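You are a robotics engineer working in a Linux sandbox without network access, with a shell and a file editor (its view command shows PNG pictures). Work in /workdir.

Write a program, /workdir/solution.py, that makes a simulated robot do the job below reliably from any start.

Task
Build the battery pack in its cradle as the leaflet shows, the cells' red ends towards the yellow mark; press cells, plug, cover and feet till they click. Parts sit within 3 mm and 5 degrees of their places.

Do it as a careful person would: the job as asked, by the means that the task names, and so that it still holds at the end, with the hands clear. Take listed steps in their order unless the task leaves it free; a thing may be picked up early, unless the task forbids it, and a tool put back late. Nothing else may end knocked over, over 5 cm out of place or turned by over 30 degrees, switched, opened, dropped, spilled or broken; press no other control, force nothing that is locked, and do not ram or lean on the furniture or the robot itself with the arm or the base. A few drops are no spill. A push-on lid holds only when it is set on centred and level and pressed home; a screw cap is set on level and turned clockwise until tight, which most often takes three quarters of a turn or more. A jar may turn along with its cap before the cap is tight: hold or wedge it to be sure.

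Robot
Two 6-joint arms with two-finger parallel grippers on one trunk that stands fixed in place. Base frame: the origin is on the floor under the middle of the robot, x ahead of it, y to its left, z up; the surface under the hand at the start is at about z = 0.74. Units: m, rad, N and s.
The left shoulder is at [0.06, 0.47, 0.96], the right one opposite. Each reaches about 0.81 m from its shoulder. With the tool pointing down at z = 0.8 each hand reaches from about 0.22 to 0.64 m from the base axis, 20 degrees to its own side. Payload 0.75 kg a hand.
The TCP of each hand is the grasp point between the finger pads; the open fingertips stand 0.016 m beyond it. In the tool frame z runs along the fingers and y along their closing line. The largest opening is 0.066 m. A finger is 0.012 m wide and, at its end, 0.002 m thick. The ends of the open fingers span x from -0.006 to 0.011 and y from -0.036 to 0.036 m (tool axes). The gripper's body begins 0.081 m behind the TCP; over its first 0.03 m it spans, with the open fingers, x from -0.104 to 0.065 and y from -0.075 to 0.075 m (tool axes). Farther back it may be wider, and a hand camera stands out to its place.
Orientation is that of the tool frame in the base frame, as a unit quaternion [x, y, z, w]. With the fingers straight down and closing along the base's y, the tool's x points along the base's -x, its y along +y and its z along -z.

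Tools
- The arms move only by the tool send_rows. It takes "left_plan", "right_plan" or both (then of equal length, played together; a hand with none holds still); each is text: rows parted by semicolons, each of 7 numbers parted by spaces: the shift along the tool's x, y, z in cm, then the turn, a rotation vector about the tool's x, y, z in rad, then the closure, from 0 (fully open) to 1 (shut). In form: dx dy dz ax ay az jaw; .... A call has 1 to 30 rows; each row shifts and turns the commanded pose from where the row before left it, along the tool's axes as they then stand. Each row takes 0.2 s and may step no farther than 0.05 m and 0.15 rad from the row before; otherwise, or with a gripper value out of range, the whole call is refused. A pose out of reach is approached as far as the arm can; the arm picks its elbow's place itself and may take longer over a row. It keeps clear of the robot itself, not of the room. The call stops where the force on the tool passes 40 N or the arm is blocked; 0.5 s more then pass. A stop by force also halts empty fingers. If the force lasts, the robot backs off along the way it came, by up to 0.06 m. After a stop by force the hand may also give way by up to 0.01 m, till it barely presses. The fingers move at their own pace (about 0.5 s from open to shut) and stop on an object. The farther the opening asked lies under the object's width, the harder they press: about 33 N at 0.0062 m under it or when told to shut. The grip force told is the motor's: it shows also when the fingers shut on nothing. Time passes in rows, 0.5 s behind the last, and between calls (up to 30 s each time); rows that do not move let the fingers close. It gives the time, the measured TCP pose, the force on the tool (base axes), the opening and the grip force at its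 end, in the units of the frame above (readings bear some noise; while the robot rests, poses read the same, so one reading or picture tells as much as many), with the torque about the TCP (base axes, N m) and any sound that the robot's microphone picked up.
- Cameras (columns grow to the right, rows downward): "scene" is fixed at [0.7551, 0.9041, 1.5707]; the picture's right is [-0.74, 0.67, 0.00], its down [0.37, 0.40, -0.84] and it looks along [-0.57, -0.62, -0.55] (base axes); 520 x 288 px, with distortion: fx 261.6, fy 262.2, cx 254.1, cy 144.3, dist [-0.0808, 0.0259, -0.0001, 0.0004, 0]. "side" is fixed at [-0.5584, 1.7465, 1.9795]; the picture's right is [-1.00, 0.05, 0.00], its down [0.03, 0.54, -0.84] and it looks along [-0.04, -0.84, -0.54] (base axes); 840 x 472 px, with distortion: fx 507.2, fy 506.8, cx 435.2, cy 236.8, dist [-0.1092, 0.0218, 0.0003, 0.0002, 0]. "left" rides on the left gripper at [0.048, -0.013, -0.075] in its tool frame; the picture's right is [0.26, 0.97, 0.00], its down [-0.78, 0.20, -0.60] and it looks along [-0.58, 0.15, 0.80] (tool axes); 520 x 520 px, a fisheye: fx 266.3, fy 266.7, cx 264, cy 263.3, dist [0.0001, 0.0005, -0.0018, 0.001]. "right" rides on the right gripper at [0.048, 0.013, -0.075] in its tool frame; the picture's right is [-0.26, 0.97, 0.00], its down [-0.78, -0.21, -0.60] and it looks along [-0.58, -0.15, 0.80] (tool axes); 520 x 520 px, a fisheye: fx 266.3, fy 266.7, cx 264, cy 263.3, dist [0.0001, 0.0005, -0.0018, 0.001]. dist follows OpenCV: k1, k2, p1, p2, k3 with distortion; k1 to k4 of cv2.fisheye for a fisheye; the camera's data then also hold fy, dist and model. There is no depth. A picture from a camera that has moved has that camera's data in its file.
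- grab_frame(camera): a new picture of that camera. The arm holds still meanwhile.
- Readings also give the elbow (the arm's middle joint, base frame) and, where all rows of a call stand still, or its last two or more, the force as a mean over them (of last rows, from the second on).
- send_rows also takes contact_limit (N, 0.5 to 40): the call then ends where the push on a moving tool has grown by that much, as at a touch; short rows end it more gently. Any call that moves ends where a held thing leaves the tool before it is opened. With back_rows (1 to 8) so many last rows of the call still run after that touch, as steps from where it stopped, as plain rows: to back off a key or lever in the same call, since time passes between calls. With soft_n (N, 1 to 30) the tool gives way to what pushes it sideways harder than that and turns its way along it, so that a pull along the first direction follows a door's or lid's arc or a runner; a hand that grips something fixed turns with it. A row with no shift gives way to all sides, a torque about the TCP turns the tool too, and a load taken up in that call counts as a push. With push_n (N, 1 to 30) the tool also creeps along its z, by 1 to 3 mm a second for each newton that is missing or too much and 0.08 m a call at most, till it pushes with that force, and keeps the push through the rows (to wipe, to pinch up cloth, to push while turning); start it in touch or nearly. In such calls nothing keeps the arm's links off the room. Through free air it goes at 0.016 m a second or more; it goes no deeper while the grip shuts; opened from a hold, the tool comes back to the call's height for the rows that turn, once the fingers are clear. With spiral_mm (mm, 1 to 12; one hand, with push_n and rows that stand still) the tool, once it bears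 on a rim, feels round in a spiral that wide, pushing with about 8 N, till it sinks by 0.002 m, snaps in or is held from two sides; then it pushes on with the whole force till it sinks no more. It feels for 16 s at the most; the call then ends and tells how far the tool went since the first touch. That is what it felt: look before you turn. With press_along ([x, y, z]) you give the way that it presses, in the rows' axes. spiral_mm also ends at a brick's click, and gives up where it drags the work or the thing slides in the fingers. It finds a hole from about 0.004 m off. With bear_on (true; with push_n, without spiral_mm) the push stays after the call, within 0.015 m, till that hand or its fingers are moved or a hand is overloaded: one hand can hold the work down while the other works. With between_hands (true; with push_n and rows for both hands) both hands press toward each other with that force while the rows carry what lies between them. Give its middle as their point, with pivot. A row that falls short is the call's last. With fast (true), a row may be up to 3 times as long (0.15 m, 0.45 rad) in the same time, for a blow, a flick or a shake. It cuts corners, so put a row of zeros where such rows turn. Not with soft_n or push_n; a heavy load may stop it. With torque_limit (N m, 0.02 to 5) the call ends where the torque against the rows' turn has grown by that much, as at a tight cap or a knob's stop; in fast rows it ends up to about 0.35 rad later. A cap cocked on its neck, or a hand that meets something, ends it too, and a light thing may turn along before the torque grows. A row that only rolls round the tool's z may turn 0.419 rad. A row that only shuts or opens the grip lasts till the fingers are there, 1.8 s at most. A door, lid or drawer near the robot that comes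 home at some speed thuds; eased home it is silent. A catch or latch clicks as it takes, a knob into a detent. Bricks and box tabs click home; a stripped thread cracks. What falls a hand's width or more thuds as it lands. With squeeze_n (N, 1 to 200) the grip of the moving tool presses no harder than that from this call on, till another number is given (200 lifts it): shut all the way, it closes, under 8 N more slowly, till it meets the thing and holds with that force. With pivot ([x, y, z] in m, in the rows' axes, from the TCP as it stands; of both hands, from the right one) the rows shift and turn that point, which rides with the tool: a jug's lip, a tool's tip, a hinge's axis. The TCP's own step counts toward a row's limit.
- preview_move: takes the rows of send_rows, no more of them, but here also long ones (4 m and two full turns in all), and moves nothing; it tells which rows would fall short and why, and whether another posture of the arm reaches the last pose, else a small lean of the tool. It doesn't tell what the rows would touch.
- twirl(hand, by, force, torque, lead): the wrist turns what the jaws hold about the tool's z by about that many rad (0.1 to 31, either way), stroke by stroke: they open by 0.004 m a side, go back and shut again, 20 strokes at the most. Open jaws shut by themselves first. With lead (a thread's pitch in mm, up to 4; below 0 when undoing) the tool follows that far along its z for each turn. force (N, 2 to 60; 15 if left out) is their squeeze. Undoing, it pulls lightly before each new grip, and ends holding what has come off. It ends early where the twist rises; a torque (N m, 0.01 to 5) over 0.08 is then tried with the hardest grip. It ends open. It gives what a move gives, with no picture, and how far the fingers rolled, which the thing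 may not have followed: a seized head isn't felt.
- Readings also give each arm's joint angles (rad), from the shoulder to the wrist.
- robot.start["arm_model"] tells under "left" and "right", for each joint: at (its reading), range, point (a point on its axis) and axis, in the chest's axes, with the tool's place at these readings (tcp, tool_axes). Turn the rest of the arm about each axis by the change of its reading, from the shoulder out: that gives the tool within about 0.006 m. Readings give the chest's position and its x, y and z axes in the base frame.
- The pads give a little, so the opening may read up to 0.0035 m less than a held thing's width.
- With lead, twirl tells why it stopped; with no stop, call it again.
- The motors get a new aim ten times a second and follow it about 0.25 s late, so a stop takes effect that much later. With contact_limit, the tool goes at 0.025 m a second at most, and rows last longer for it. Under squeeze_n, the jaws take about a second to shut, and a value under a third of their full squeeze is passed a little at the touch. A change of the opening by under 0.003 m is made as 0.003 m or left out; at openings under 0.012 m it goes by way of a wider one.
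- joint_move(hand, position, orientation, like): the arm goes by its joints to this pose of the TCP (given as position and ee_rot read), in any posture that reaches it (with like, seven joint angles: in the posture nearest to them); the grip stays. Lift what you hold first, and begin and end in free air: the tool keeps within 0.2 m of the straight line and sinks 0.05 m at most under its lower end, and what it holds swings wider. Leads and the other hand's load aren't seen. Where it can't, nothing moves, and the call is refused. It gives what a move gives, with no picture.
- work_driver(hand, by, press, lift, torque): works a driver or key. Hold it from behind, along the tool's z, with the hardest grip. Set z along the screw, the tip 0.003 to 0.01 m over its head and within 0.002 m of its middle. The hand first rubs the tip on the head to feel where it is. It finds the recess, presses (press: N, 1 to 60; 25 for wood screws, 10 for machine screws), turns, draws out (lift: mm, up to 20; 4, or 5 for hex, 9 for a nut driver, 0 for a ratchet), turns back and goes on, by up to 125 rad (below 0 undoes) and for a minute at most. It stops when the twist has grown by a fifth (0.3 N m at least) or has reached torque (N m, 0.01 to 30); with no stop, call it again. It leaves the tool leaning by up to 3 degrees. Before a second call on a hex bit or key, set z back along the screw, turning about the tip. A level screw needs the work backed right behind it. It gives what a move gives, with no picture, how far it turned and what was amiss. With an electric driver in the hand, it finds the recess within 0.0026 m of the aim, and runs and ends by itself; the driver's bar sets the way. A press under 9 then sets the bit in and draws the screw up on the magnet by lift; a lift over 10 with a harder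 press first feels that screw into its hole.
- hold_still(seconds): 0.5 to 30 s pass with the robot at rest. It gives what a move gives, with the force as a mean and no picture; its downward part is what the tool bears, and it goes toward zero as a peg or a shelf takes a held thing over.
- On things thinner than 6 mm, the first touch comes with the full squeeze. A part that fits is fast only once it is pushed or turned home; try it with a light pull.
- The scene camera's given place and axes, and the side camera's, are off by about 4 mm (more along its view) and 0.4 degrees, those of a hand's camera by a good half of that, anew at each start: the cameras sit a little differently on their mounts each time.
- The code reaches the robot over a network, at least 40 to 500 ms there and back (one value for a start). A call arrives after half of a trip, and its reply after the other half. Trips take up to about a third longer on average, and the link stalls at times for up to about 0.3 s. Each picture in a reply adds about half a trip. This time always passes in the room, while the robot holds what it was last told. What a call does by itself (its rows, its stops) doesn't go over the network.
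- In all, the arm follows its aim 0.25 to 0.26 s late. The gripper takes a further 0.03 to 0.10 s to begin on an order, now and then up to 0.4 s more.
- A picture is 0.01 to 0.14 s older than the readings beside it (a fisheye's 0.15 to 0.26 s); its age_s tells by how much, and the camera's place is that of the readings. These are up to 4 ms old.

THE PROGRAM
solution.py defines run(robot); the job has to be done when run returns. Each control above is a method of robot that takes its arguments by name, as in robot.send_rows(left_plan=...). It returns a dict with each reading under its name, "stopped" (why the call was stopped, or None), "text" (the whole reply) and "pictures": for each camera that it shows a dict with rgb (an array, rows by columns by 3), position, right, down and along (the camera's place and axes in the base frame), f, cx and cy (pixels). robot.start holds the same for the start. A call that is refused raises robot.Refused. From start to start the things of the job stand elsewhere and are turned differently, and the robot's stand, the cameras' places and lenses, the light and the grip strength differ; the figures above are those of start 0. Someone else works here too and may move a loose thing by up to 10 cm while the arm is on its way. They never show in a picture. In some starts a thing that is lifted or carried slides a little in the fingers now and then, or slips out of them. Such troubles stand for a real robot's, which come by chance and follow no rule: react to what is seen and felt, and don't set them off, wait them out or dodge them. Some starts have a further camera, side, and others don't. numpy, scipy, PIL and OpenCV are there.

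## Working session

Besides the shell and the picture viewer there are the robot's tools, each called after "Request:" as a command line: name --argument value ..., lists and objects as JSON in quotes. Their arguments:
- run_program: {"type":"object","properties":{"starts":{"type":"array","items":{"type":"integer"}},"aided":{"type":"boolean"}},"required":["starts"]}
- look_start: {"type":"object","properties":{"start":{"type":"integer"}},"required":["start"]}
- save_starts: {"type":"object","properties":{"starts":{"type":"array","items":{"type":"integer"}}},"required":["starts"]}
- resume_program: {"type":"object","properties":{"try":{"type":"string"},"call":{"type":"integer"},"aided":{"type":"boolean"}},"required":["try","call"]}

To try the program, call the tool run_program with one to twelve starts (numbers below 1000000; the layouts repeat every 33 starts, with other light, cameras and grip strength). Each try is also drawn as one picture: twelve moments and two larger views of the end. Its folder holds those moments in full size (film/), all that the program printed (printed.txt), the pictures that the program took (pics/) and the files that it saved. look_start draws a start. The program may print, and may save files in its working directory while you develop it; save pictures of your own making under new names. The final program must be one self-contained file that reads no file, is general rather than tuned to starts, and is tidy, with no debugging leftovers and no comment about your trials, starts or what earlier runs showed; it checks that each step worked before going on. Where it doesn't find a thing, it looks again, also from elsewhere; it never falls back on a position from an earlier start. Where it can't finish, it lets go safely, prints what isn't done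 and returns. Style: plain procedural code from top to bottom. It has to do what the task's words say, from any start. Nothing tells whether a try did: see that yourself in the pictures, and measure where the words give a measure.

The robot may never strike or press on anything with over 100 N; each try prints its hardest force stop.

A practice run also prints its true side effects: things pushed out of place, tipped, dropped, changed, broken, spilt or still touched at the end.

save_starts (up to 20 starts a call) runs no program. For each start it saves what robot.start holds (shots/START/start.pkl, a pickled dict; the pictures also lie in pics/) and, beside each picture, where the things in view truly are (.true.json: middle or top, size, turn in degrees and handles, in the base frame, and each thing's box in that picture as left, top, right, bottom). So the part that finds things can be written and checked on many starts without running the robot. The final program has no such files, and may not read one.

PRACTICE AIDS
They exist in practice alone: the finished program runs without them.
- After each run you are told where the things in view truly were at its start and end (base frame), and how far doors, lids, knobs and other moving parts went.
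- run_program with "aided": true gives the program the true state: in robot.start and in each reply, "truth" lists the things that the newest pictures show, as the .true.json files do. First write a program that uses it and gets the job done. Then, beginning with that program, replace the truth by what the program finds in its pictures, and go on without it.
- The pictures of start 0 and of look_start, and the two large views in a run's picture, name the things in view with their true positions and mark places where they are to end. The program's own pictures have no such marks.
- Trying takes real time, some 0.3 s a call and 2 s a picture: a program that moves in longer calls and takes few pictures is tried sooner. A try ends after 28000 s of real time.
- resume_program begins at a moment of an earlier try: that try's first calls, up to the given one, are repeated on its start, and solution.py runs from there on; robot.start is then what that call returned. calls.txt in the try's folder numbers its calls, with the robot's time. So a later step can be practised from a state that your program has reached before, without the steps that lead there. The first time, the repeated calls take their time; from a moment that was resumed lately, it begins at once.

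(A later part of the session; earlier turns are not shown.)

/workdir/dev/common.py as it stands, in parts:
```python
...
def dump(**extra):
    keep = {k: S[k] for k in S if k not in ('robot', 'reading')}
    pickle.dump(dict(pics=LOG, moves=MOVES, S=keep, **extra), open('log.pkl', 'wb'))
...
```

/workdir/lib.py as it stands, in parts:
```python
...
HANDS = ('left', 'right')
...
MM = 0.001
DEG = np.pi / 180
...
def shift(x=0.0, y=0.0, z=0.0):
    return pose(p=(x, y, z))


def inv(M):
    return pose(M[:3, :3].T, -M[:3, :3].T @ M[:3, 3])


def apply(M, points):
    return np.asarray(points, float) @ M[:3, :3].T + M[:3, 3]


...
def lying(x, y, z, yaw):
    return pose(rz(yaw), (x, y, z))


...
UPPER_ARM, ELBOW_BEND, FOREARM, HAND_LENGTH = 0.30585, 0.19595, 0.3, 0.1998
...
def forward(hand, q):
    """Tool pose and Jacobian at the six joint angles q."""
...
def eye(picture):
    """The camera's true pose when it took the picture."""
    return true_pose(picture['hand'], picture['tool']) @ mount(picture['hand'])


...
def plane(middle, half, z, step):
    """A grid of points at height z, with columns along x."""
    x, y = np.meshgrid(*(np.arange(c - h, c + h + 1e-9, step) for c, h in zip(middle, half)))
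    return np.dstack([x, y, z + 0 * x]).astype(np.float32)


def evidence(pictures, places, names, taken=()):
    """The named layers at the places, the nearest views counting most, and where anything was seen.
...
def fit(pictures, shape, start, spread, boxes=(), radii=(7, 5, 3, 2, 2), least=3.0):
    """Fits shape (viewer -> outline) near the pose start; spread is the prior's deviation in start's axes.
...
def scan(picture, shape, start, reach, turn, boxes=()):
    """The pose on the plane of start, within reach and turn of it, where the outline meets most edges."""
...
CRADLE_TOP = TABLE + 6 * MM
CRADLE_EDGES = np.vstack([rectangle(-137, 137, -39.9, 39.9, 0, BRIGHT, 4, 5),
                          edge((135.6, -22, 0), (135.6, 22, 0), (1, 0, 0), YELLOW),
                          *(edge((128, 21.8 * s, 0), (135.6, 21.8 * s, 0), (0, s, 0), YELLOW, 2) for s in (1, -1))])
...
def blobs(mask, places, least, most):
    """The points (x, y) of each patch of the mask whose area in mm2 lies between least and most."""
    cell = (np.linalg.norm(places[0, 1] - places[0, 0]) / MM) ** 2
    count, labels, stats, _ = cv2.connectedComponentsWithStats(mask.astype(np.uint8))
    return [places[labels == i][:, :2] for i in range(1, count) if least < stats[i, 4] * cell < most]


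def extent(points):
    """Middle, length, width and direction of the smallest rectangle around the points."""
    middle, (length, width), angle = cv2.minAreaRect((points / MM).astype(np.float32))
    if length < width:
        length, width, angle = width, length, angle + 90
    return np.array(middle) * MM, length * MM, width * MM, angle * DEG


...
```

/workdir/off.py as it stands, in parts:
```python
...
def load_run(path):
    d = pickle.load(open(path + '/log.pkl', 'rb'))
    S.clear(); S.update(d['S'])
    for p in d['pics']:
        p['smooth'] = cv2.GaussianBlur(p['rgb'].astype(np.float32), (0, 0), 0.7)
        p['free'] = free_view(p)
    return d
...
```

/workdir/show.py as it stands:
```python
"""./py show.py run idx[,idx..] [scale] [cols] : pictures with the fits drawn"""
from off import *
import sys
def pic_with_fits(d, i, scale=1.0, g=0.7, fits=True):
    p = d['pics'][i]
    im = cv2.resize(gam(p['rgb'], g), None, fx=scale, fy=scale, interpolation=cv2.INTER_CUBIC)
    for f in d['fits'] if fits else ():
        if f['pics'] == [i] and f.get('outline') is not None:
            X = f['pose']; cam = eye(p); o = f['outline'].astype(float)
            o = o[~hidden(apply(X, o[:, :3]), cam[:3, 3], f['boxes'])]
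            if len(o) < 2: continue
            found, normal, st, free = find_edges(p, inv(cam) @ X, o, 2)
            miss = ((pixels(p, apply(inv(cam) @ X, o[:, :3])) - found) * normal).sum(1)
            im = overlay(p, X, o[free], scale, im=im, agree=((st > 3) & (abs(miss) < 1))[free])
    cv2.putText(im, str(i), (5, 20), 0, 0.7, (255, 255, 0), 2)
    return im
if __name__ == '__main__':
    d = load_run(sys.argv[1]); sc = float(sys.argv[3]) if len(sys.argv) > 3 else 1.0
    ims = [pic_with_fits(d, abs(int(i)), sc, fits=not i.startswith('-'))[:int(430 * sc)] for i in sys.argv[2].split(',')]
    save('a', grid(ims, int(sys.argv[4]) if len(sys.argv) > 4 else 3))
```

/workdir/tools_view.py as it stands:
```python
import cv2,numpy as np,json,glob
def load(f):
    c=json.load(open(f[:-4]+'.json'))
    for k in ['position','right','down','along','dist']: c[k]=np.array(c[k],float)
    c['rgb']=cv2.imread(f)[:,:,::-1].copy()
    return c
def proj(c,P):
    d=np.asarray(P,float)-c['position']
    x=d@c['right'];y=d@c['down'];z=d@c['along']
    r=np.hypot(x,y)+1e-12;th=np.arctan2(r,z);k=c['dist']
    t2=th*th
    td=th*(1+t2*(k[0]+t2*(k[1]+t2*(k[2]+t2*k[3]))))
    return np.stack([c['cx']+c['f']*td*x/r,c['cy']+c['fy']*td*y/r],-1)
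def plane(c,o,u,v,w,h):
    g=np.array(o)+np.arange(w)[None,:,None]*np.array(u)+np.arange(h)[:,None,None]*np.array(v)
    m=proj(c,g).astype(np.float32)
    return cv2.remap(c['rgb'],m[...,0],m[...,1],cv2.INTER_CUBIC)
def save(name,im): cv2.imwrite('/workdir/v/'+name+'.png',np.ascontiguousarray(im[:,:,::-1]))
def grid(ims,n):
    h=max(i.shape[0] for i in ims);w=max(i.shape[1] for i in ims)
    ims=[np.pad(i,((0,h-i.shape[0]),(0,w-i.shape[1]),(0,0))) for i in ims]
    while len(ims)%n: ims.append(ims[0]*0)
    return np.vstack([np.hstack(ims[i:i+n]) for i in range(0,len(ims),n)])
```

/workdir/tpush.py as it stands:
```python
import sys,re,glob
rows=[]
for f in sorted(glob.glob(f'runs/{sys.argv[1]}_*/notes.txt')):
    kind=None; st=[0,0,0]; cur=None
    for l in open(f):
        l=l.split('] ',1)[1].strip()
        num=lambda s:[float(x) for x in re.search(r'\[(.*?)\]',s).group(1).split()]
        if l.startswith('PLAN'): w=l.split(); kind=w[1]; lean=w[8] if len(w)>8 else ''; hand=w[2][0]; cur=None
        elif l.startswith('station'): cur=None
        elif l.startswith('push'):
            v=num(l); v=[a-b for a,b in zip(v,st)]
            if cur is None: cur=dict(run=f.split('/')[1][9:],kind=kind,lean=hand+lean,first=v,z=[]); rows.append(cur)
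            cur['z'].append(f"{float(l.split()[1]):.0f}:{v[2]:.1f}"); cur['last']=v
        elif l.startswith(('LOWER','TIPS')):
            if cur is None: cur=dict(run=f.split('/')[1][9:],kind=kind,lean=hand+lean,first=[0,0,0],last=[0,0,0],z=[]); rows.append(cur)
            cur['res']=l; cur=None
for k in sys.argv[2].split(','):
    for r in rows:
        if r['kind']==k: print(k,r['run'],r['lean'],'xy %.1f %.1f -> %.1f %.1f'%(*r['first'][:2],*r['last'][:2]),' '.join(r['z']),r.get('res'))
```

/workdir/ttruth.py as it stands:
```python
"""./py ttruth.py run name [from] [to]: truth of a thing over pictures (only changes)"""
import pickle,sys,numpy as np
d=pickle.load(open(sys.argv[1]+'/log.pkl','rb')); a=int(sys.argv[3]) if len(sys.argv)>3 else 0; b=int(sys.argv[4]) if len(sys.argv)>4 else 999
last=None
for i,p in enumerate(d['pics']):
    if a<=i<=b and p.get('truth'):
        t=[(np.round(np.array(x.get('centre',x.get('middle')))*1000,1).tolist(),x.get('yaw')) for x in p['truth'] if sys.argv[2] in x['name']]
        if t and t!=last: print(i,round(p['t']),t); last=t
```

```bash
cd /workdir && python3 tpush.py 019 cover,plug,cell,shell | cut -c1-130 | sed 's/LOWER \[[^]]*\]//; s/nudge.*//'; grep -l spiral dev/* bak/*/* 2>/dev/null; awk '$2>860 && $2<872' runs/019_start0/calls.txt
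```

```text
cover 0 r0 xy 0.7 0.9 -> 0.7 0.9 3:6.2 8:6.1  clicks 0 
cover 0 r0 xy 0.9 0.8 -> 0.9 0.9 3:5.8 8:5.9  clicks 0 
cover 0 r0 xy 0.6 0.3 -> 0.7 0.4 3:6.7 8:6.6  clicks 0 
cover 0 r0 xy -0.9 0.6 -> -0.6 0.4 3:6.9 8:4.6 14:4.6 20:4.6  clicks 0 
cover 0 r0 xy 3.5 0.6 -> 47.0 0.7 4:21.8 10:21.9 16:21.8 21:21.8 26:21.8 4:21.5 10:21.8 16:21.8 21:21.7 26:21.8 4:23.4 10:23.3 16:
cover 0 r0 xy -0.6 1.7 -> -0.6 1.8 3:7.7 8:7.7  clicks 0 
cover 0 r0 xy 1.4 -0.3 -> 1.8 -0.3 3:3.1 8:1.9 14:1.7 20:1.0  clicks 1 
cover 11 r24 xy -0.8 1.4 -> -1.0 1.4 3:5.5 8:5.6  clicks 0 
cover 11 r24 xy -0.9 0.1 -> -1.1 0.9 3:5.7 8:5.5  clicks 0 
cover 11 r24 xy -0.3 0.7 -> -0.5 0.9 3:5.7 8:5.5  clicks 0 
cover 11 r24 xy -0.1 -0.8 -> -0.4 -0.8 3:1.9 8:1.2 14:0.4  clicks 1 
cover 12 r6 xy -1.2 -0.3 -> -0.8 -0.2 3:1.8 8:0.2  clicks 1 
cover 14 r11 xy -1.5 -0.8 -> -1.8 -0.6 3:5.6 8:5.6  clicks 0 
cover 14 r11 xy -1.8 1.1 -> -2.0 0.8 3:2.7 8:1.3  clicks 1 
cover 15 r11 xy -0.2 1.7 -> -0.3 1.9 3:4.9 8:5.0  clicks 0 
cover 15 r11 xy -1.6 -0.0 -> -1.7 0.5 3:4.2 8:3.9 14:3.8 20:3.5  clicks 0 
cover 15 r11 xy -2.6 0.6 -> 42.9 1.4 4:23.3 10:23.0 16:22.7 21:22.8 26:22.8 4:23.8 10:23.7 16:23.7 21:23.6 26:23.8 4:23.3 10:23.2 
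cover 8 r29 xy -1.0 -0.9 -> -1.5 -1.3 3:3.3 8:3.0 14:1.8  clicks 1 
plug 0 r0 xy 0.8 -0.2 -> 0.9 -0.2 3:2.0 8:1.9 14:0.8  clicks 1 
plug 11 r0 xy -1.3 -1.4 -> -1.4 -0.8 3:2.1 8:1.7 14:0.5  clicks 1 
plug 12 r0 xy -0.1 -1.4 -> -0.4 -0.8 3:1.9 8:1.7 14:0.9  clicks 1 
plug 14 r0 xy -0.1 1.2 -> -0.3 1.1 3:1.3 8:1.1 14:0.0  clicks 1 
plug 15 r6 xy 0.2 1.3 -> 0.1 1.5 3:6.6 8:6.7  clicks 0 
plug 15 r6 xy -1.0 1.1 -> -1.3 2.1 3:6.6 8:6.2  clicks 0 
plug 15 r6 xy -0.9 -1.0 -> -0.9 -0.4 3:2.0 8:1.7 14:0.6  clicks 1 
plug 8 r6 xy -1.9 1.1 -> -2.0 1.5 3:6.4 8:6.4  clicks 0 
plug 8 r6 xy -0.4 -0.3 -> -0.2 -0.6 3:1.7 8:1.4 14:0.3  clicks 1 
cell 0 r7 xy 0.8 -0.8 -> 0.9 -1.0 3:4.6 8:0.8  clicks 1 
cell 0 r6 xy -0.5 0.0 -> -0.3 -0.9 3:6.3 8:1.4  clicks 1 
cell 0 r18 xy -0.8 2.5 -> -0.7 2.5 3:9.7 8:9.3  clicks 0 
cell 0 r18 xy 0.6 -0.4 -> 0.8 -1.3 3:5.7 8:2.1  clicks 1 
cell 0 r0 xy 0.8 0.5 -> 1.0 -1.1 3:6.9 8:3.0 14:-0.3  clicks 1 
cell 0 r0 xy 0.7 0.0 -> 1.1 -1.2 3:6.1 8:2.5 14:-0.7  clicks 1 
cell 0 l19 xy 0.6 0.8 -> 0.1 -0.0 3:6.3 8:1.0  clicks 1 
cell 11 r9 xy -1.6 2.6 -> -1.4 -0.9 3:7.5 8:0.0  clicks 1 
cell 11 r21 xy -0.3 1.8 -> -0.3 -0.5 3:7.7 8:1.7  clicks 1 
cell 11 l24 xy 0.5 0.3 -> 0.2 -0.7 3:5.4 8:0.9  clicks 1 
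cell 11 r6 xy -0.1 -0.5 -> -0.0 -0.5 3:2.4 8:0.6  clicks 1 
cell 11 r13 xy -0.1 -1.1 -> 0.2 -1.5 3:4.6 8:1.1  clicks 1 
cell 11 l13 xy 0.0 0.4 -> -0.3 -0.4 3:5.8 8:1.6  clicks 1 
cell 12 l9 xy 0.6 0.9 -> 0.4 -0.3 3:5.7 8:1.2  clicks 1 
cell 12 r0 xy -0.9 0.0 -> -0.3 -1.5 3:7.2 8:3.9 14:0.4  clicks 1 
cell 12 l0 xy 1.1 0.8 -> 0.5 -0.6 3:7.5 8:4.8 14:0.5  clicks 1 
cell 12 r0 xy -1.1 0.9 -> -0.4 0.0 3:6.0 8:1.5  clicks 1 
cell 12 l0 xy 1.3 0.7 -> 1.0 -0.1 3:7.2 8:3.1 14:0.5  clicks 1 
cell 12 l0 xy 0.9 0.4 -> 0.5 -0.7 3:6.1 8:1.3  clicks 1 
cell 13 r9 xy -0.1 -0.5 -> 0.2 -1.9 3:6.5 8:2.0  clicks 1 
cell 13 r18 xy -1.0 -0.5 -> -0.9 -1.4 3:6.2 8:1.2  clicks 1 
cell 13 l24 xy 1.2 0.6 -> 1.0 -0.1 3:5.9 8:0.6  clicks 1 
cell 13 r0 xy -0.8 -0.3 -> -0.7 -1.4 3:6.4 8:1.7  clicks 1 
cell 13 r13 xy -0.2 -0.3 -> -0.3 -1.0 3:5.8 8:0.4  clicks 1 
cell 14 r9 xy -0.7 1.8 -> -0.3 1.3 3:6.1 8:1.5  clicks 1 
cell 14 r18 xy 1.6 -0.7 -> 1.5 -0.4 3:2.4 8:1.0  clicks 1 
cell 14 l18 xy 1.5 0.5 -> 1.9 0.2 3:4.6 8:0.6  clicks 1 
cell 14 r0 xy 0.1 -0.4 -> 0.1 -0.4 3:3.2 8:0.8  clicks 1 
cell 14 r13 xy -0.5 1.0 -> -0.4 0.5 3:6.1 8:1.9  clicks 1 
cell 14 l0 xy -0.5 1.2 -> -1.3 -0.2 3:6.3 8:1.4  clicks 1 
cell 15 r15 xy 0.3 -0.2 -> 0.9 -0.7 3:5.9 8:2.3 14:-0.0  clicks 1 
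cell 15 r0 xy -0.8 0.3 -> -0.3 -0.3 3:6.9 8:2.8 14:0.0  clicks 1 
cell 15 l14 xy 0.0 -0.3 -> 0.0 -0.8 3:4.8 8:1.3  clicks 1 
cell 15 l9 xy -0.1 -0.5 -> 0.0 -0.7 3:3.1 8:-0.1  clicks 1 
cell 15 r0 xy -0.2 0.1 -> 0.2 -0.9 3:6.0 8:1.3  clicks 1 
cell 15 r11 xy -0.1 -1.0 -> 1.0 -2.0 3:5.7 8:0.3  clicks 1 
cell 2 l9 xy 0.4 -0.5 -> -0.0 -0.7 3:5.4 8:0.6  clicks 1 
cell 2 r15 xy 0.2 0.3 -> 0.6 -0.3 3:5.5 8:1.0  clicks 1 
cell 2 l6 xy 0.6 0.3 -> 0.3 -1.0 3:6.3 8:1.5  clicks 1 
cell 2 l0 xy 0.1 0.5 -> -0.4 -0.4 3:6.5 8:2.1  clicks 1 
cell 2 l6 xy 1.0 1.7 -> 0.7 0.8 3:6.6 8:1.4  clicks 1 
cell 2 r11 xy 0.9 -0.2 -> 0.3 -0.3 3:2.6 8:1.7 14:-0.3  clicks 1 
cell 7 r9 xy -1.2 0.0 -> -1.1 -0.2 3:4.5 8:1.0  clicks 1 
cell 7 l15 xy 0.1 0.5 -> -0.8 -0.8 3:7.3 8:2.0  clicks 1 
cell 7 r0 xy -0.6 -0.5 -> -0.3 -1.2 3:5.6 8:1.2  clicks 1 
cell 7 r0 xy -0.6 0.4 -> -0.8 -0.1 3:6.2 8:1.7  clicks 1 
cell 7 r6 xy -2.0 1.2 -> -2.2 1.1 3:4.1 8:0.2  clicks 1 
cell 7 r29 xy -1.9 3.2 -> -1.6 3.6 3:9.6 8:8.0  clicks 0 
cell 7 r29 xy -2.2 1.1 -> -2.4 0.9 3:6.0 8:0.6  clicks 1 
cell 8 l9 xy 0.4 0.5 -> -0.3 -0.3 3:6.7 8:2.8  clicks 1 
cell 8 r15 xy 0.2 0.2 -> 0.2 0.2 3:5.3 8:1.8 14:-0.4  clicks 1 
cell 8 l0 xy 1.3 0.2 -> 1.0 -0.2 3:4.5 8:0.3  clicks 1 
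cell 8 l6 xy 0.9 0.5 -> 0.3 -0.8 3:6.2 8:0.0  clicks 1 
cell 8 l6 xy 1.5 0.6 -> 1.1 0.1 3:6.5 8:2.4 14:-0.1  clicks 1 
cell 8 r11 xy 0.9 -1.0 -> 1.1 -1.5 3:5.2 8:3.0 14:0.2  clicks 1 
shell 0 l29 xy 0.5 0.3 -> 0.8 0.9 3:-0.5 8:-0.6  clicks 0 
shell 11 l29 xy 1.3 -0.3 -> 2.1 0.4 3:0.3 8:0.7  clicks 0 
shell 12 l11 xy 0.8 0.4 -> 0.2 0.0 3:3.4 8:0.3  clicks 0 
shell 13 r29 xy -3.1 0.9 -> -3.7 -0.8 3:6.5 8:6.0 13:2.3  clicks 0 
shell 13 r29 xy -1.5 0.4 -> -1.1 -1.3 3:5.4 8:4.8 13:1.0  clicks 0 
shell 14 l11 xy 1.8 2.5 -> 2.4 1.2 3:5.0 8:1.6  clicks 0 
shell 14 l11 xy 1.7 0.0 -> 2.4 0.6 3:0.0 8:-0.3  clicks 0 
shell 14 l11 xy 0.6 -0.9 -> 0.8 -1.1 3:0.2 8:-0.6  clicks 0 
shell 15 l11 xy 0.8 -0.8 -> 0.7 -0.7 3:1.6 8:1.7  clicks 0 
shell 2 l11 xy 0.7 -0.1 -> 0.8 0.2 3:0.6 8:0.4  clicks 0 
shell 7 l36 xy 1.9 1.3 -> 1.2 0.4 3:6.1 8:2.5 13:2.4  clicks 0 
shell 7 l36 xy 0.7 0.1 -> 0.5 0.2 3:1.0 8:1.1  clicks 0 
shell 8 l11 xy 0.6 -0.0 -> 0.3 0.3 3:0.8 8:0.1  clicks 0 
424 860.4 s grab_frame
425 862.3 s send_rows
426 864.4 s send_rows
427 866.3 s send_rows
428 868.3 s send_rows
429 869.6 s send_rows
430 871.3 s send_rows
431 871.9 s grab_frame
```

```bash
cd /workdir && cat > solution.py <<'E'
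import numpy as np
def run(robot):
    r = robot.start
    show = lambda r: print(r['t'], r['right_position'], r['right_wrist_force'], r['stopped'], [l for l in r['text'].split('\n') if not l.startswith(('t:', 'left', 'right', 'chest'))])
    show(r)
    for mm, n in ((3, 14), (5, 20)):
        r = robot.send_rows(right_plan='0 0 0 0 0 0 1; 0 0 0 0 0 0 1', push_n=n, spiral_mm=mm)
        show(r)
        if 'heard' in r['text']: break
    g = robot.grab_frame(camera='right')
    print([(t['name'], t['centre'], t['tilt']) for t in g['truth'] if 'cover' in t['name'] or 'shell' in t['name']])
E
cat > tbias.py <<'E'
from off import *
import glob,re,sys,pickle
rows=[]
for run in sorted(glob.glob('runs/019_*')):
    try: d=pickle.load(open(run+'/log.pkl','rb'))
    except Exception: continue
    pushes=[]
    for l in open(run+'/notes.txt'):
        idx=int(l.split('|')[1].split(']')[0]); l=l.split('] ',1)[1].strip()
        if l.startswith('PLAN'): kind=l.split()[1]
        elif l.startswith('push'): pushes.append([float(x) for x in re.search(r'\[(.*?)\]',l).group(1).split()])
        elif l.startswith('station'): pushes=[]
        elif l.startswith('LOWER') and 'clicks 1' in l and pushes:
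            p=d['pics'][idx]; R=d['S']['cradle'][:3,:3].T@p['tool'][:3,:3]
            rows.append((kind,p['hand'],np.sign(R[0,0]) if abs(R[0,0])>0.5 else 0,*pushes[0],*pushes[-1],*R[:2,2]))
for h in HANDS:
    for s in (1,-1,0):
        a=np.array([r[3:] for r in rows if r[1]==h and r[2]==s])
        if len(a): print(h,'toolx along shell x',s,len(a),'first',a[:,:2].mean(0),a[:,:2].std(0),'seated',a[:,3:5].mean(0),a[:,3:5].std(0))
E
./py tbias.py
```

```text
left toolx along shell x 1 11 first [0.85 0.36] [0.48 0.41] seated [ 0.57 -0.37] [0.6  0.33]
left toolx along shell x -1 9 first [0.43 0.62] [0.56 0.57] seated [ 0.04 -0.31] [0.63 0.5 ]
right toolx along shell x 1 14 first [-0.31 -0.14] [0.71 0.69] seated [-0.11 -0.61] [0.73 0.74]
right toolx along shell x -1 28 first [-0.14 -0.12] [0.79 0.95] seated [-0.02 -0.67] [0.87 0.69]
right toolx along shell x 0 2 first [-1.05 -0.1 ] [0.15 0.5 ] seated [-0.95 -0.15] [0.15 0.05]
```

Request:
resume_program --try "019_start0" --call 426 --aided true

```text
start 0: the program ran to its end; ended at 874 s after 2 calls; force stops 0; side effects: pack cover is still touched; picture: runs/020_start0/film.png
truly, at the start (base frame, m): battery shell middle [0.398, 0.11, 0.747], turned 3.0 degrees; protection board middle [0.388, -0.068, 0.753], turned -88.0 degrees; battery cell middle [0.566, -0.193, 0.749], turned 171.0 degrees; battery cell middle [0.542, -0.063, 0.754], turned -2.0 degrees; battery cell middle [0.565, -0.127, 0.749], turned -102.0 degrees; battery cell middle [0.43, -0.151, 0.752], turned -153.0 degrees; battery cell middle [0.303, -0.258, 0.749], turned -77.0 degrees; battery cell middle [0.411, -0.024, 0.749], turned -66.0 degrees; plug block middle [0.549, -0.521, 0.748], turned -95.0 degrees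; battery cover middle [0.41, -0.347, 0.75], turned -86.0 degrees; rubber foot middle [0.436, -0.083, 0.746], turned -33.0 degrees; rubber foot middle [0.541, -0.271, 0.746], turned -122.0 degrees; cell holder middle [0.349, -0.07, 0.745], turned -88.0 degrees; leaflet middle [0.734, -0.189, 0.873], turned -87.0 degrees; dusty fan middle [0.447, -0.57, 0.746], turned -78.0 degrees; laptop drive middle [0.492, 0.275, 0.795], turned -125.0 degrees
truly, at the end (base frame, m): battery shell middle [0.491, -0.1, 0.754], turned -90.0 degrees; protection board middle [0.491, -0.092, 0.758], turned -90.0 degrees; battery cell middle [0.477, -0.091, 0.758], turned -89.0 degrees; battery cell middle [0.506, -0.091, 0.758], turned -91.0 degrees; battery cell middle [0.477, -0.161, 0.758], turned -90.0 degrees; battery cell middle [0.506, -0.021, 0.759], turned -90.0 degrees; battery cell middle [0.506, -0.161, 0.759], turned -90.0 degrees; battery cell middle [0.477, -0.021, 0.758], turned -90.0 degrees; plug block middle [0.491, -0.211, 0.759], turned -90.0 degrees; battery cover middle [0.491, -0.091, 0.764], turned 90.0 degrees; rubber foot middle [0.436, -0.083, 0.746], turned -33.0 degrees; rubber foot middle [0.541, -0.271, 0.746], turned -122.0 degrees; cell holder middle [0.35, -0.069, 0.745], turned -88.0 degrees; leaflet middle [0.734, -0.189, 0.873], turned -87.0 degrees; green network lead middle [0.466, 0.415, 0.743]; laptop drive middle [0.492, 0.275, 0.795], turned -125.0 degrees
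864.4 [0.495, -0.0983, 0.7785] [2.1, -0.7, 5.9] None []
872.9 [0.4923, -0.0994, 0.7728] [-4.6, -4.7, 0.6] stopped in row 2 (right hand): it sank and bears again, or is held from two sides; the commanded pose is now the measured one ['the right tool went since the first touch: [-0.0025, -0.0013, -0.0053]', 'heard: snap', 'stopped in row 2 (right hand): it sank and bears again, or is held from two sides; the commanded pose is now the measured one']
[('battery shell', [0.491, -0.1, 0.754], 0), ('battery cover', [0.491, -0.091, 0.764], 0)]
```

```bash
cd /workdir && cat > t1.py <<'E'
from off import *
import glob,re,sys,pickle
NAME={'cell':'battery cell','plug':'plug block','cover':'battery cover','foot':'rubber foot','board':'protection board'}
out={}; M=[]
for run in sorted(glob.glob('runs/019_*')):
    try: d=pickle.load(open(run+'/log.pkl','rb'))
    except Exception: continue
    M+=[dict(m,run=run) for m in d['moves']]
    prev=None
    for l in open(run+'/notes.txt'):
        idx=int(l.split('|')[1].split(']')[0]); l=l.split('] ',1)[1].strip()
        if l.startswith('PLAN'): kind=l.split()[1]
        if l.startswith('station') and prev and prev.startswith('grip True') and kind in NAME and idx<120:
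            F=[f for f in d['fits'] if f['pics']==[idx]]
            g=max(F[:-2],key=lambda f:f['count']); st=F[-1]
            if st['count']<25: st=dict(pose=st['start'])
            T=d['pics'][idx]['truth']; sh=[t for t in T if t['name']=='battery shell']; c=[t for t in T if t['name']==NAME[kind]]
            if sh and c:
                c=min(c,key=lambda t:np.linalg.norm(np.array(t['centre'])-g['pose'][:3,3]))
                est=(inv(st['pose'])@g['pose'])[:3,3]*1000; v=(np.array(c['centre'])-sh[0]['centre'])*1000
                out.setdefault((kind,d['pics'][idx]['hand']),[]).append(est-[-v[1]+9,v[0],v[2]+7.4])
        prev=l
for k,v in sorted(out.items()): print(k,len(v),'est-true',np.mean(v,0),np.std(v,0))
pickle.dump(M,open('data/moves.pkl','wb')); print(len(M))
E
./py t1.py
```

```text
('board', 'left') 16 est-true [-0.17  0.12 -9.35] [0.76 0.33 0.84]
('board', 'right') 8 est-true [ 0.97 -0.02 -8.94] [0.86 0.65 0.91]
('cell', 'left') 40 est-true [ 0.1  -0.08  1.22] [0.91 0.47 0.62]
('cell', 'right') 56 est-true [ 0.21 -0.15  1.15] [0.55 0.56 0.44]
('cover', 'right') 21 est-true [ 0.05  0.17 -8.96] [1.01 0.6  0.54]
('foot', 'right') 2 est-true [-1.12 -0.38 -7.41] [0.1  0.08 0.14]
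('plug', 'right') 18 est-true [-0.   -0.21  0.62] [0.56 0.48 0.37]
1804
```

```bash
cd /workdir && cat > t1.py <<'E'
from off import *
M=pickle.load(open('data/moves.pkl','rb'))
last={}
for m in M:
    k=(m['run'],m['hand']); m['prev']=last.get(k); last[k]=m
    m['step']=m['goal']-(m['prev']['read'] if m['prev'] else m['goal']); m['miss']=m['read']-m['goal']; m['def']=m['aim']-m['read']
    m['cart']=(forward(m['hand'],m['read'])[0]-forward(m['hand'],m['goal'])[0])[:3,3]
    m['len']=np.linalg.norm(forward(m['hand'],m['goal'])[1][:3]@m['step'])
A=lambda k,sel:np.array([m[k] for m in sel])*1000
for name,sel in (('long',[m for m in M if m['len']>0.05]),('mid',[m for m in M if 0.008<m['len']<=0.05]),('short',[m for m in M if m['len']<=0.008])):
    print(name,len(sel),'cart',A('cart',sel).mean(0),A('cart',sel).std(0))
    for j in range(6):
        for s in (1,-1):
            q=[m for m in sel if m['lead'][j]*s>0.9]
            print('   j',j,'lead',s,len(q),'miss %.1f sd %.1f   def %.1f sd %.1f'%(A('miss',q)[:,j].mean(),A('miss',q)[:,j].std(),A('def',q)[:,j].mean(),A('def',q)[:,j].std()),end='')
        print()
E
./py t1.py
```

```text
long 810 cart [ 0.06  0.03 -0.16] [1.67 1.47 2.46]
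   j 0 lead 1 380 miss -0.3 sd 4.4   def 3.8 sd 4.6   j 0 lead -1 415 miss -0.0 sd 4.7   def -1.6 sd 4.7
   j 1 lead 1 525 miss -0.8 sd 7.0   def -4.9 sd 9.9   j 1 lead -1 281 miss -0.4 sd 6.6   def -27.9 sd 15.1
   j 2 lead 1 441 miss -1.5 sd 9.0   def -0.4 sd 8.4   j 2 lead -1 352 miss 4.2 sd 11.0   def -16.9 sd 12.6
   j 3 lead 1 290 miss 0.5 sd 4.8   def 2.0 sd 5.5   j 3 lead -1 336 miss -0.5 sd 4.6   def -2.3 sd 5.2
   j 4 lead 1 470 miss -1.6 sd 7.3   def 5.3 sd 7.7   j 4 lead -1 299 miss 0.2 sd 6.5   def -2.6 sd 7.1
   j 5 lead 1 387 miss -0.0 sd 5.4   def 5.1 sd 6.2   j 5 lead -1 383 miss -0.2 sd 7.1   def -0.4 sd 7.3
mid 481 cart [-0.01  0.05  0.04] [1.1  1.01 1.78]
   j 0 lead 1 169 miss -0.0 sd 1.7   def 2.5 sd 2.1   j 0 lead -1 191 miss 0.5 sd 2.0   def -2.8 sd 2.0
   j 1 lead 1 458 miss 0.2 sd 4.3   def -5.2 sd 8.7   j 1 lead -1 23 miss 0.9 sd 7.0   def -49.2 sd 14.0
   j 2 lead 1 321 miss -1.7 sd 6.9   def 2.6 sd 8.6   j 2 lead -1 135 miss 1.3 sd 7.6   def -12.1 sd 10.3
   j 3 lead 1 229 miss -0.3 sd 4.3   def 2.3 sd 7.2   j 3 lead -1 194 miss 0.7 sd 4.3   def -3.9 sd 6.4
   j 4 lead 1 16 miss -1.3 sd 6.6   def 2.4 sd 6.1   j 4 lead -1 456 miss 1.2 sd 5.8   def -3.8 sd 6.8
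   j 5 lead 1 208 miss -0.6 sd 4.8   def 3.7 sd 6.5   j 5 lead -1 215 miss 0.2 sd 5.1   def -2.3 sd 6.2
short 513 cart [-0.03 -0.01 -0.3 ] [0.92 0.86 1.75]
   j 0 lead 1 166 miss 0.1 sd 1.7   def 2.2 sd 2.9   j 0 lead -1 151 miss -0.0 sd 1.3   def -2.8 sd 2.1
   j 1 lead 1 245 miss 0.7 sd 3.9   def -6.6 sd 9.0   j 1 lead -1 158 miss 0.4 sd 4.3   def -48.3 sd 11.2
   j 2 lead 1 229 miss -0.9 sd 7.5   def 3.6 sd 10.7   j 2 lead -1 211 miss 0.9 sd 6.6   def -13.5 sd 12.7
   j 3 lead 1 187 miss 0.6 sd 3.6   def 2.2 sd 5.7   j 3 lead -1 220 miss -0.4 sd 3.5   def -2.3 sd 5.4
   j 4 lead 1 193 miss -0.1 sd 5.5   def 4.9 sd 8.9   j 4 lead -1 258 miss -0.1 sd 5.4   def -2.9 sd 7.7
   j 5 lead 1 210 miss 0.3 sd 4.2   def 2.9 sd 6.0   j 5 lead -1 214 miss -0.3 sd 4.2   def -2.7 sd 5.3
```

```bash
cd /workdir && cat >> t1.py <<'E'
print('-----')
def grav(m):
    q=m['goal']; T,J=forward(m['hand'],q)
    hand=(J[2]+np.cross(J[3:].T,-0.11*T[:3,2])[:,2])   # lever of the hand's mass for each joint
    fore=np.sin(q[1]+q[2]); up=np.sin(q[1]+ELBOW_BEND)
    return -hand, fore, up
for m in M: m['g']=grav(m)
keys=sorted({(m['run'],m['hand']) for m in M})
for j in range(6):
    sel=[m for m in M if m['len']<0.05 and abs(m['lead'][j])>0.9]
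    y=A('def',sel)[:,j]; L=np.array([m['lead'][j] for m in sel]); g=np.array([m['g'][0][j] for m in sel]); g0=g.mean()
    held=np.array([m['jaw']<0.001 for m in sel])*1.0
    K=np.array([[ (m['run'],m['hand'])==k for k in keys] for m in sel])*1.0
    step=np.array([m['step'][j] for m in sel]); oth=np.array([m['lead'] for m in sel])
    big=np.clip(np.abs(step)/0.03,0,1)
    def reg(cols,show=0):
        X=np.column_stack(cols); w=np.ones(len(y))
        for _ in range(4):
            c=np.linalg.solve(X.T@(X*w[:,None])+0.02*np.eye(X.shape[1]),X.T@(y*w)); r=y-X@c; w=1/(1+(r/(2.5*1.48*np.median(abs(r))))**2)
        return f'{r.std():.1f}/{1.48*np.median(abs(r)):.1f}'+(str(c[:show].round(1)) if show else '')
    one=np.ones(len(y)); ms=A('miss',sel)[:,j]
    print(j,len(y),f'now {ms.std():.1f}/{1.48*np.median(abs(ms)):.1f} g0 {g0:.2f} sd {g.std():.2f}','base',reg([one,L]),'grav',reg([one,L,g-g0,L*(g-g0)],4),'+run',reg([one,L,g-g0,L*(g-g0),K],4),'+runL',reg([one,L,g-g0,L*(g-g0),K,K*L[:,None]]),'+runG',reg([one,L,g-g0,L*(g-g0),K,K*L[:,None],K*(g-g0)[:,None]]))
    print('      +big,held',reg([L*big,held,one,L,g-g0,L*(g-g0),K,K*L[:,None]],2),'+oth',reg([oth,one,g-g0,L*(g-g0),K,K*L[:,None]],6))
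E
./py t1.py | sed -n '/-----/,$p'
```

```text
-----
0 677 now 1.7/1.5 g0 0.00 sd 0.00 base 2.3/1.9 grav 2.3/1.9[-0.1  2.6  0.   0. ] +run 1.8/1.7[0.1 2.8 0.  0. ] +runL 1.7/1.6 +runG 1.7/1.6
      +big,held 1.7/1.5[-0.2 -0.3] +oth 1.7/1.6[ 2.6  0.   0.  -0.2 -0.1 -0. ]
1 884 now 4.3/3.6 g0 0.54 sd 0.08 base 9.5/7.3 grav 8.6/5.7[-27.9  21.  -61.3  29.1] +run 5.6/4.6[-25.6  21.4 -59.8  28.7] +runL 5.5/4.3 +runG 5.3/4.1
      +big,held 5.5/4.3[1.4 0.6] +oth 5.4/4.0[-0.1 20.1 -0.8 -0.1  0.1 -0.3]
2 896 now 7.2/5.5 g0 0.28 sd 0.04 base 10.5/8.0 grav 10.5/8.0[-4.6  7.5 -5.6 22.5] +run 8.3/6.6[-5.7  7.3 -6.  -1.1] +runL 8.0/6.4 +runG 7.9/6.3
      +big,held 7.9/6.5[3.6 0.8] +oth 8.0/6.4[ 0.1 -1.   6.9  0.3 -0.9 -0.1]
3 830 now 4.0/3.5 g0 -0.00 sd 0.02 base 6.3/4.7 grav 6.2/4.0[  0.2   2.4 -91.4 -13.3] +run 5.2/3.7[ -0.2   2.7 -73.5   2.7] +runL 5.2/3.7 +runG 5.0/3.6
      +big,held 5.2/3.6[2.5 0.2] +oth 5.2/3.7[-0.2  0.2 -0.2  2.1 -0.2 -0.5]
4 923 now 5.7/5.1 g0 0.01 sd 0.01 base 7.5/7.2 grav 7.5/7.2[  0.8   4.3 -21.2  26.3] +run 6.0/5.5[ -0.1   3.8 -34.9  23.1] +runL 5.9/5.3 +runG 5.9/5.3
      +big,held 5.8/5.3[ 2.3 -0. ] +oth 5.9/5.4[-0.2  0.3 -0.7 -0.   3.4 -0.1]
5 847 now 4.6/4.4 g0 -0.00 sd 0.00 base 6.0/5.2 grav 6.0/5.2[ 0.5  3.  -0.   0. ] +run 5.0/4.1[ 1.1  3.1 -0.  -0. ] +runL 4.9/4.1 +runG 4.9/4.1
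      +big,held 4.9/4.0[ 2.2 -0.5] +oth 4.9/4.1[ 0.2  0.1  0.2 -0.6 -0.   2.5]
```

```bash
cd /workdir && ./py show.py runs/019_start10 -0,-1,-2,-3,-4,-5,-6,-7,-8,-9,-10 0.75 4
```

```text
(no output)
```

View /workdir/v/a.png

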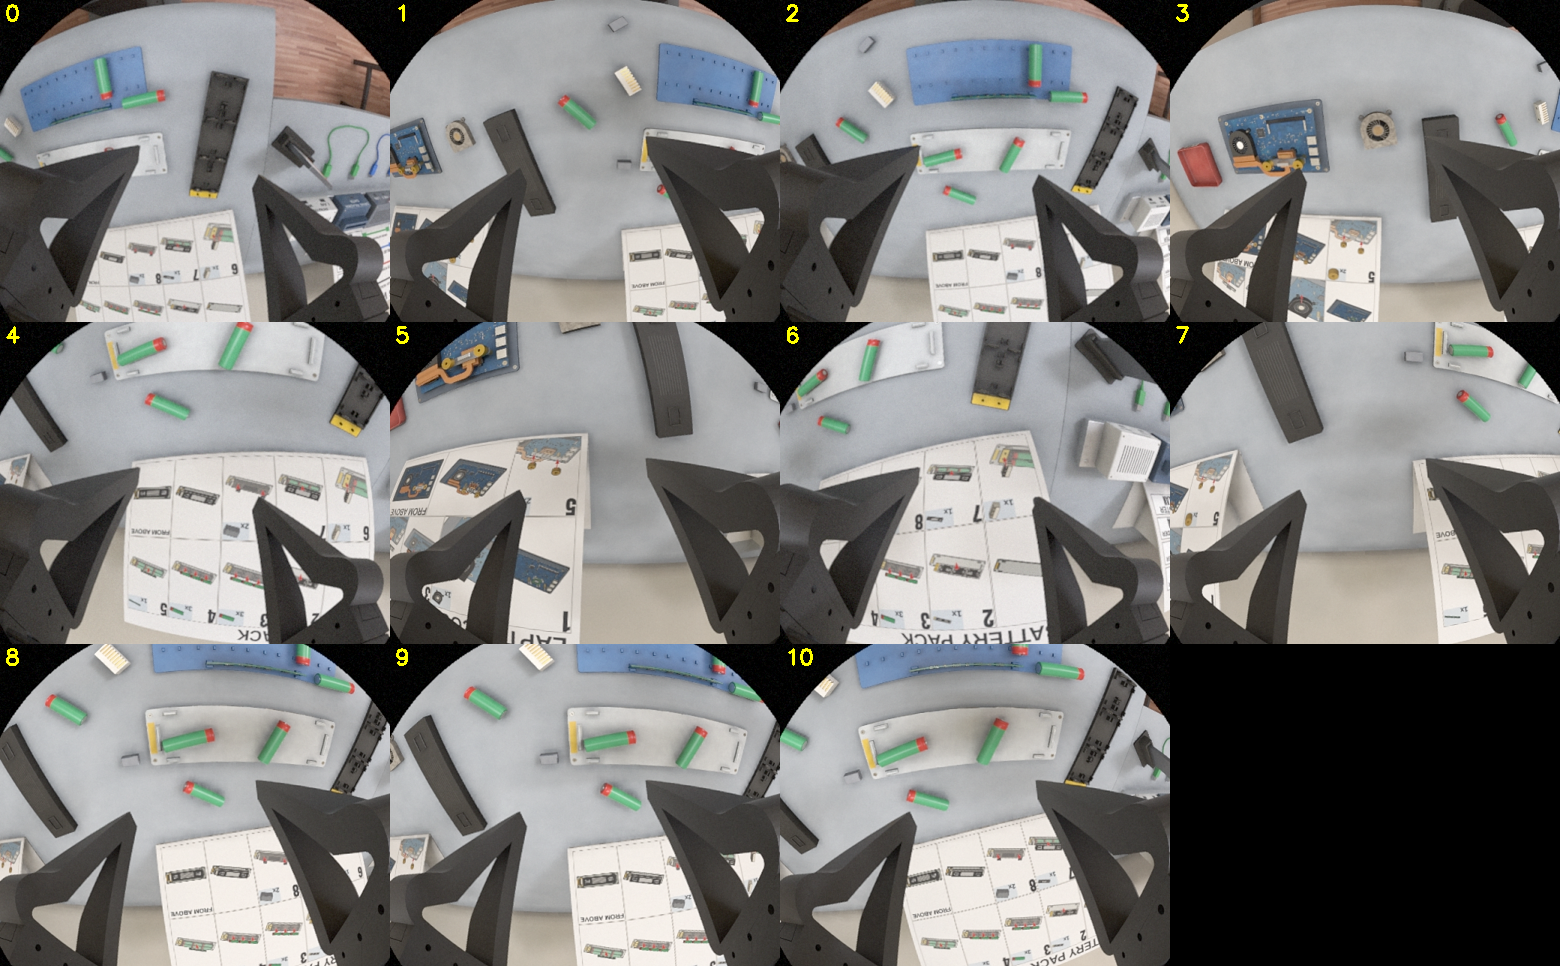

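```bash
cd /workdir && cat > t1.py <<'E'
from off import *
d=load_run('runs/019_start10')
for i,picture in enumerate(d['pics']):
    camera = eye(picture)
    places = plane(camera[:2, 3] + 0.1 * camera[:2, 2], (0.35, 0.35), CRADLE_TOP, 1.5 * MM)
    masks, seen = evidence([picture], places, ('yellow', 'level'))
    for patch in blobs(masks['yellow'] > 0.5, places, 60, 900):
        middle, length, width, angle = extent(patch)
        if not 0.03 < length < 0.06 or width > 0.018: print(i,'blob',middle,length*1000,width*1000); continue
        for yaw in (angle + np.pi / 2, angle - np.pi / 2):
            X = lying(*middle, CRADLE_TOP, yaw) @ shift(-0.131)
            plate = np.abs(apply(inv(X), places)[..., :2]) < (0.12, 0.025)
            lv=np.median(np.r_[masks['level'][plate.all(-1) & seen], 0])
            from_mark = lambda viewer: CRADLE_EDGES - np.r_[0.131, np.zeros(11)]
            rs=[]
            for height in (-0.012, 0, 0.012):
                start = scan(picture, from_mark, X @ shift(0.131, 0, height), 0.004, 12 * DEG) @ shift(-0.131)
                r = fit([picture], cradle_shape, start, [0.02, 0.02, 0.015, 4 * DEG, 4 * DEG, 10 * DEG], radii=(9, 7, 5, 3, 2, 2)); rs.append((r['count'],round(float(r['share']),2)))
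            print(i,middle,'yaw %.0f level %.3f'%(yaw/DEG,lv),rs)
E
./py t1.py
```

```text
0 [0.54 0.26] yaw 171 level 0.195 [(58, 0.3), (60, 0.31), (62, 0.32)]
0 [0.54 0.26] yaw -9 level -0.500 [(22, 0.11), (22, 0.11), (16, 0.08)]
1 blob [ 0.43 -0.08] 25.500000000000004 7.5
2 [0.54 0.26] yaw 169 level -0.052 [(46, 0.57), (46, 0.56), (44, 0.53)]
2 [0.54 0.26] yaw -11 level -0.500 [(29, 0.15), (46, 0.24), (68, 0.36)]
3 blob [ 0.45 -0.61] 29.104839324951175 24.03014373779297
3 blob [ 0.43 -0.57] 24.0 7.500030517578125
3 blob [ 0.44 -0.55] 19.4901180267334 6.455325603485107
3 blob [ 0.66 -0.48] 13.500059127807617 7.5000295639038095
3 blob [ 0.69 -0.44] 16.500057220458988 7.5000295639038095
4 [ 0.46 -0.07] yaw 270 level 0.200 [(128, 1.0), (128, 1.0), (82, 0.64)]
4 [ 0.46 -0.07] yaw 90 level -0.009 [(30, 0.22), (28, 0.21), (28, 0.21)]
5 blob [ 0.43 -0.63] 37.97163772583008 18.879751205444336
5 blob [ 0.68 -0.64] 14.099992752075195 6.89994239807129
5 blob [ 0.47 -0.61] 21.023887634277344 5.953666687011719
5 blob [ 0.69 -0.61] 11.667272567749023 5.303333282470703
5 blob [ 0.45 -0.59] 37.159454345703125 18.982383728027344
5 blob [ 0.43 -0.57] 36.52445983886719 19.93729019165039
5 blob [ 0.63 -0.49] 10.499969482421875 7.5
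5 blob [ 0.65 -0.45] 10.500030517578125 9.000000000000002
7 [ 0.43 -0.08] yaw 270 level 0.012 [(104, 1.0), (102, 1.0), (99, 1.0)]
7 [ 0.43 -0.08] yaw 90 level -0.033 [(35, 0.3), (35, 0.3), (25, 0.22)]
8 [ 0.43 -0.08] yaw 270 level -0.045 [(171, 0.88), (187, 0.96), (187, 0.96)]
8 [ 0.43 -0.08] yaw 90 level 0.002 [(37, 0.19), (37, 0.19), (33, 0.18)]
9 [ 0.43 -0.08] yaw 92 level -0.001 [(29, 0.15), (33, 0.17), (34, 0.18)]
9 [ 0.43 -0.08] yaw -88 level 0.014 [(148, 0.76), (186, 0.96), (186, 0.96)]
10 [ 0.44 -0.08] yaw 92 level 0.015 [(27, 0.22), (33, 0.27), (31, 0.26)]
10 [ 0.44 -0.08] yaw -88 level -0.037 [(170, 0.88), (186, 0.96), (186, 0.96)]
```

```bash
cd /workdir && grep -n "\[8[89][0-9]|" runs/019_start15/notes.txt | cut -c1-150;  ./py ttruth.py runs/019_start15 cover 131 140; ./py show.py runs/019_start15 135,136,-139 1.0 3; cat runs/01[79]_start*/notes.txt | awk '/PLAN/{k=$3} /grip True/&&k=="foot"{print $NF}' | sort -n | uniq -c
```

```text
338:[881|135] TIPS False
339:[881|135] PUT cover False
340:[881|135] PLAN cover right seat0 cost 2.9 lean 12 11 from [498.6 -40.2 758.4] to [495.5 -38.5 753.6]
341:[888|135] ANCHOR right [508.4 -39.8 905.6]
342:[891|136]  track False [-4.6  3.5 -0.9  0.1 -0.4 -1.5] 51 0.28
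131 780 [([495.0, -41.0, 794.0], 90.0)]
132 782 [([493.0, -40.0, 778.0], 90.0)]
133 791 [([497.0, -38.0, 783.0], 90.0)]
134 792 [([494.0, -39.0, 777.0], 90.0)]
135 810 [([493.0, -36.0, 767.0], 90.0)]
      4 12.2
     15 12.3
     12 12.4
      2 12.5
      2 12.6
      6 12.7
      8 12.8
      3 12.9
      2 21.7
      2 21.8
      5 21.9
     24 22.0
      2 22.1
      2 22.2
     17 22.6
      1 22.7
      4 22.8
     11 22.9
     35 23.0
```

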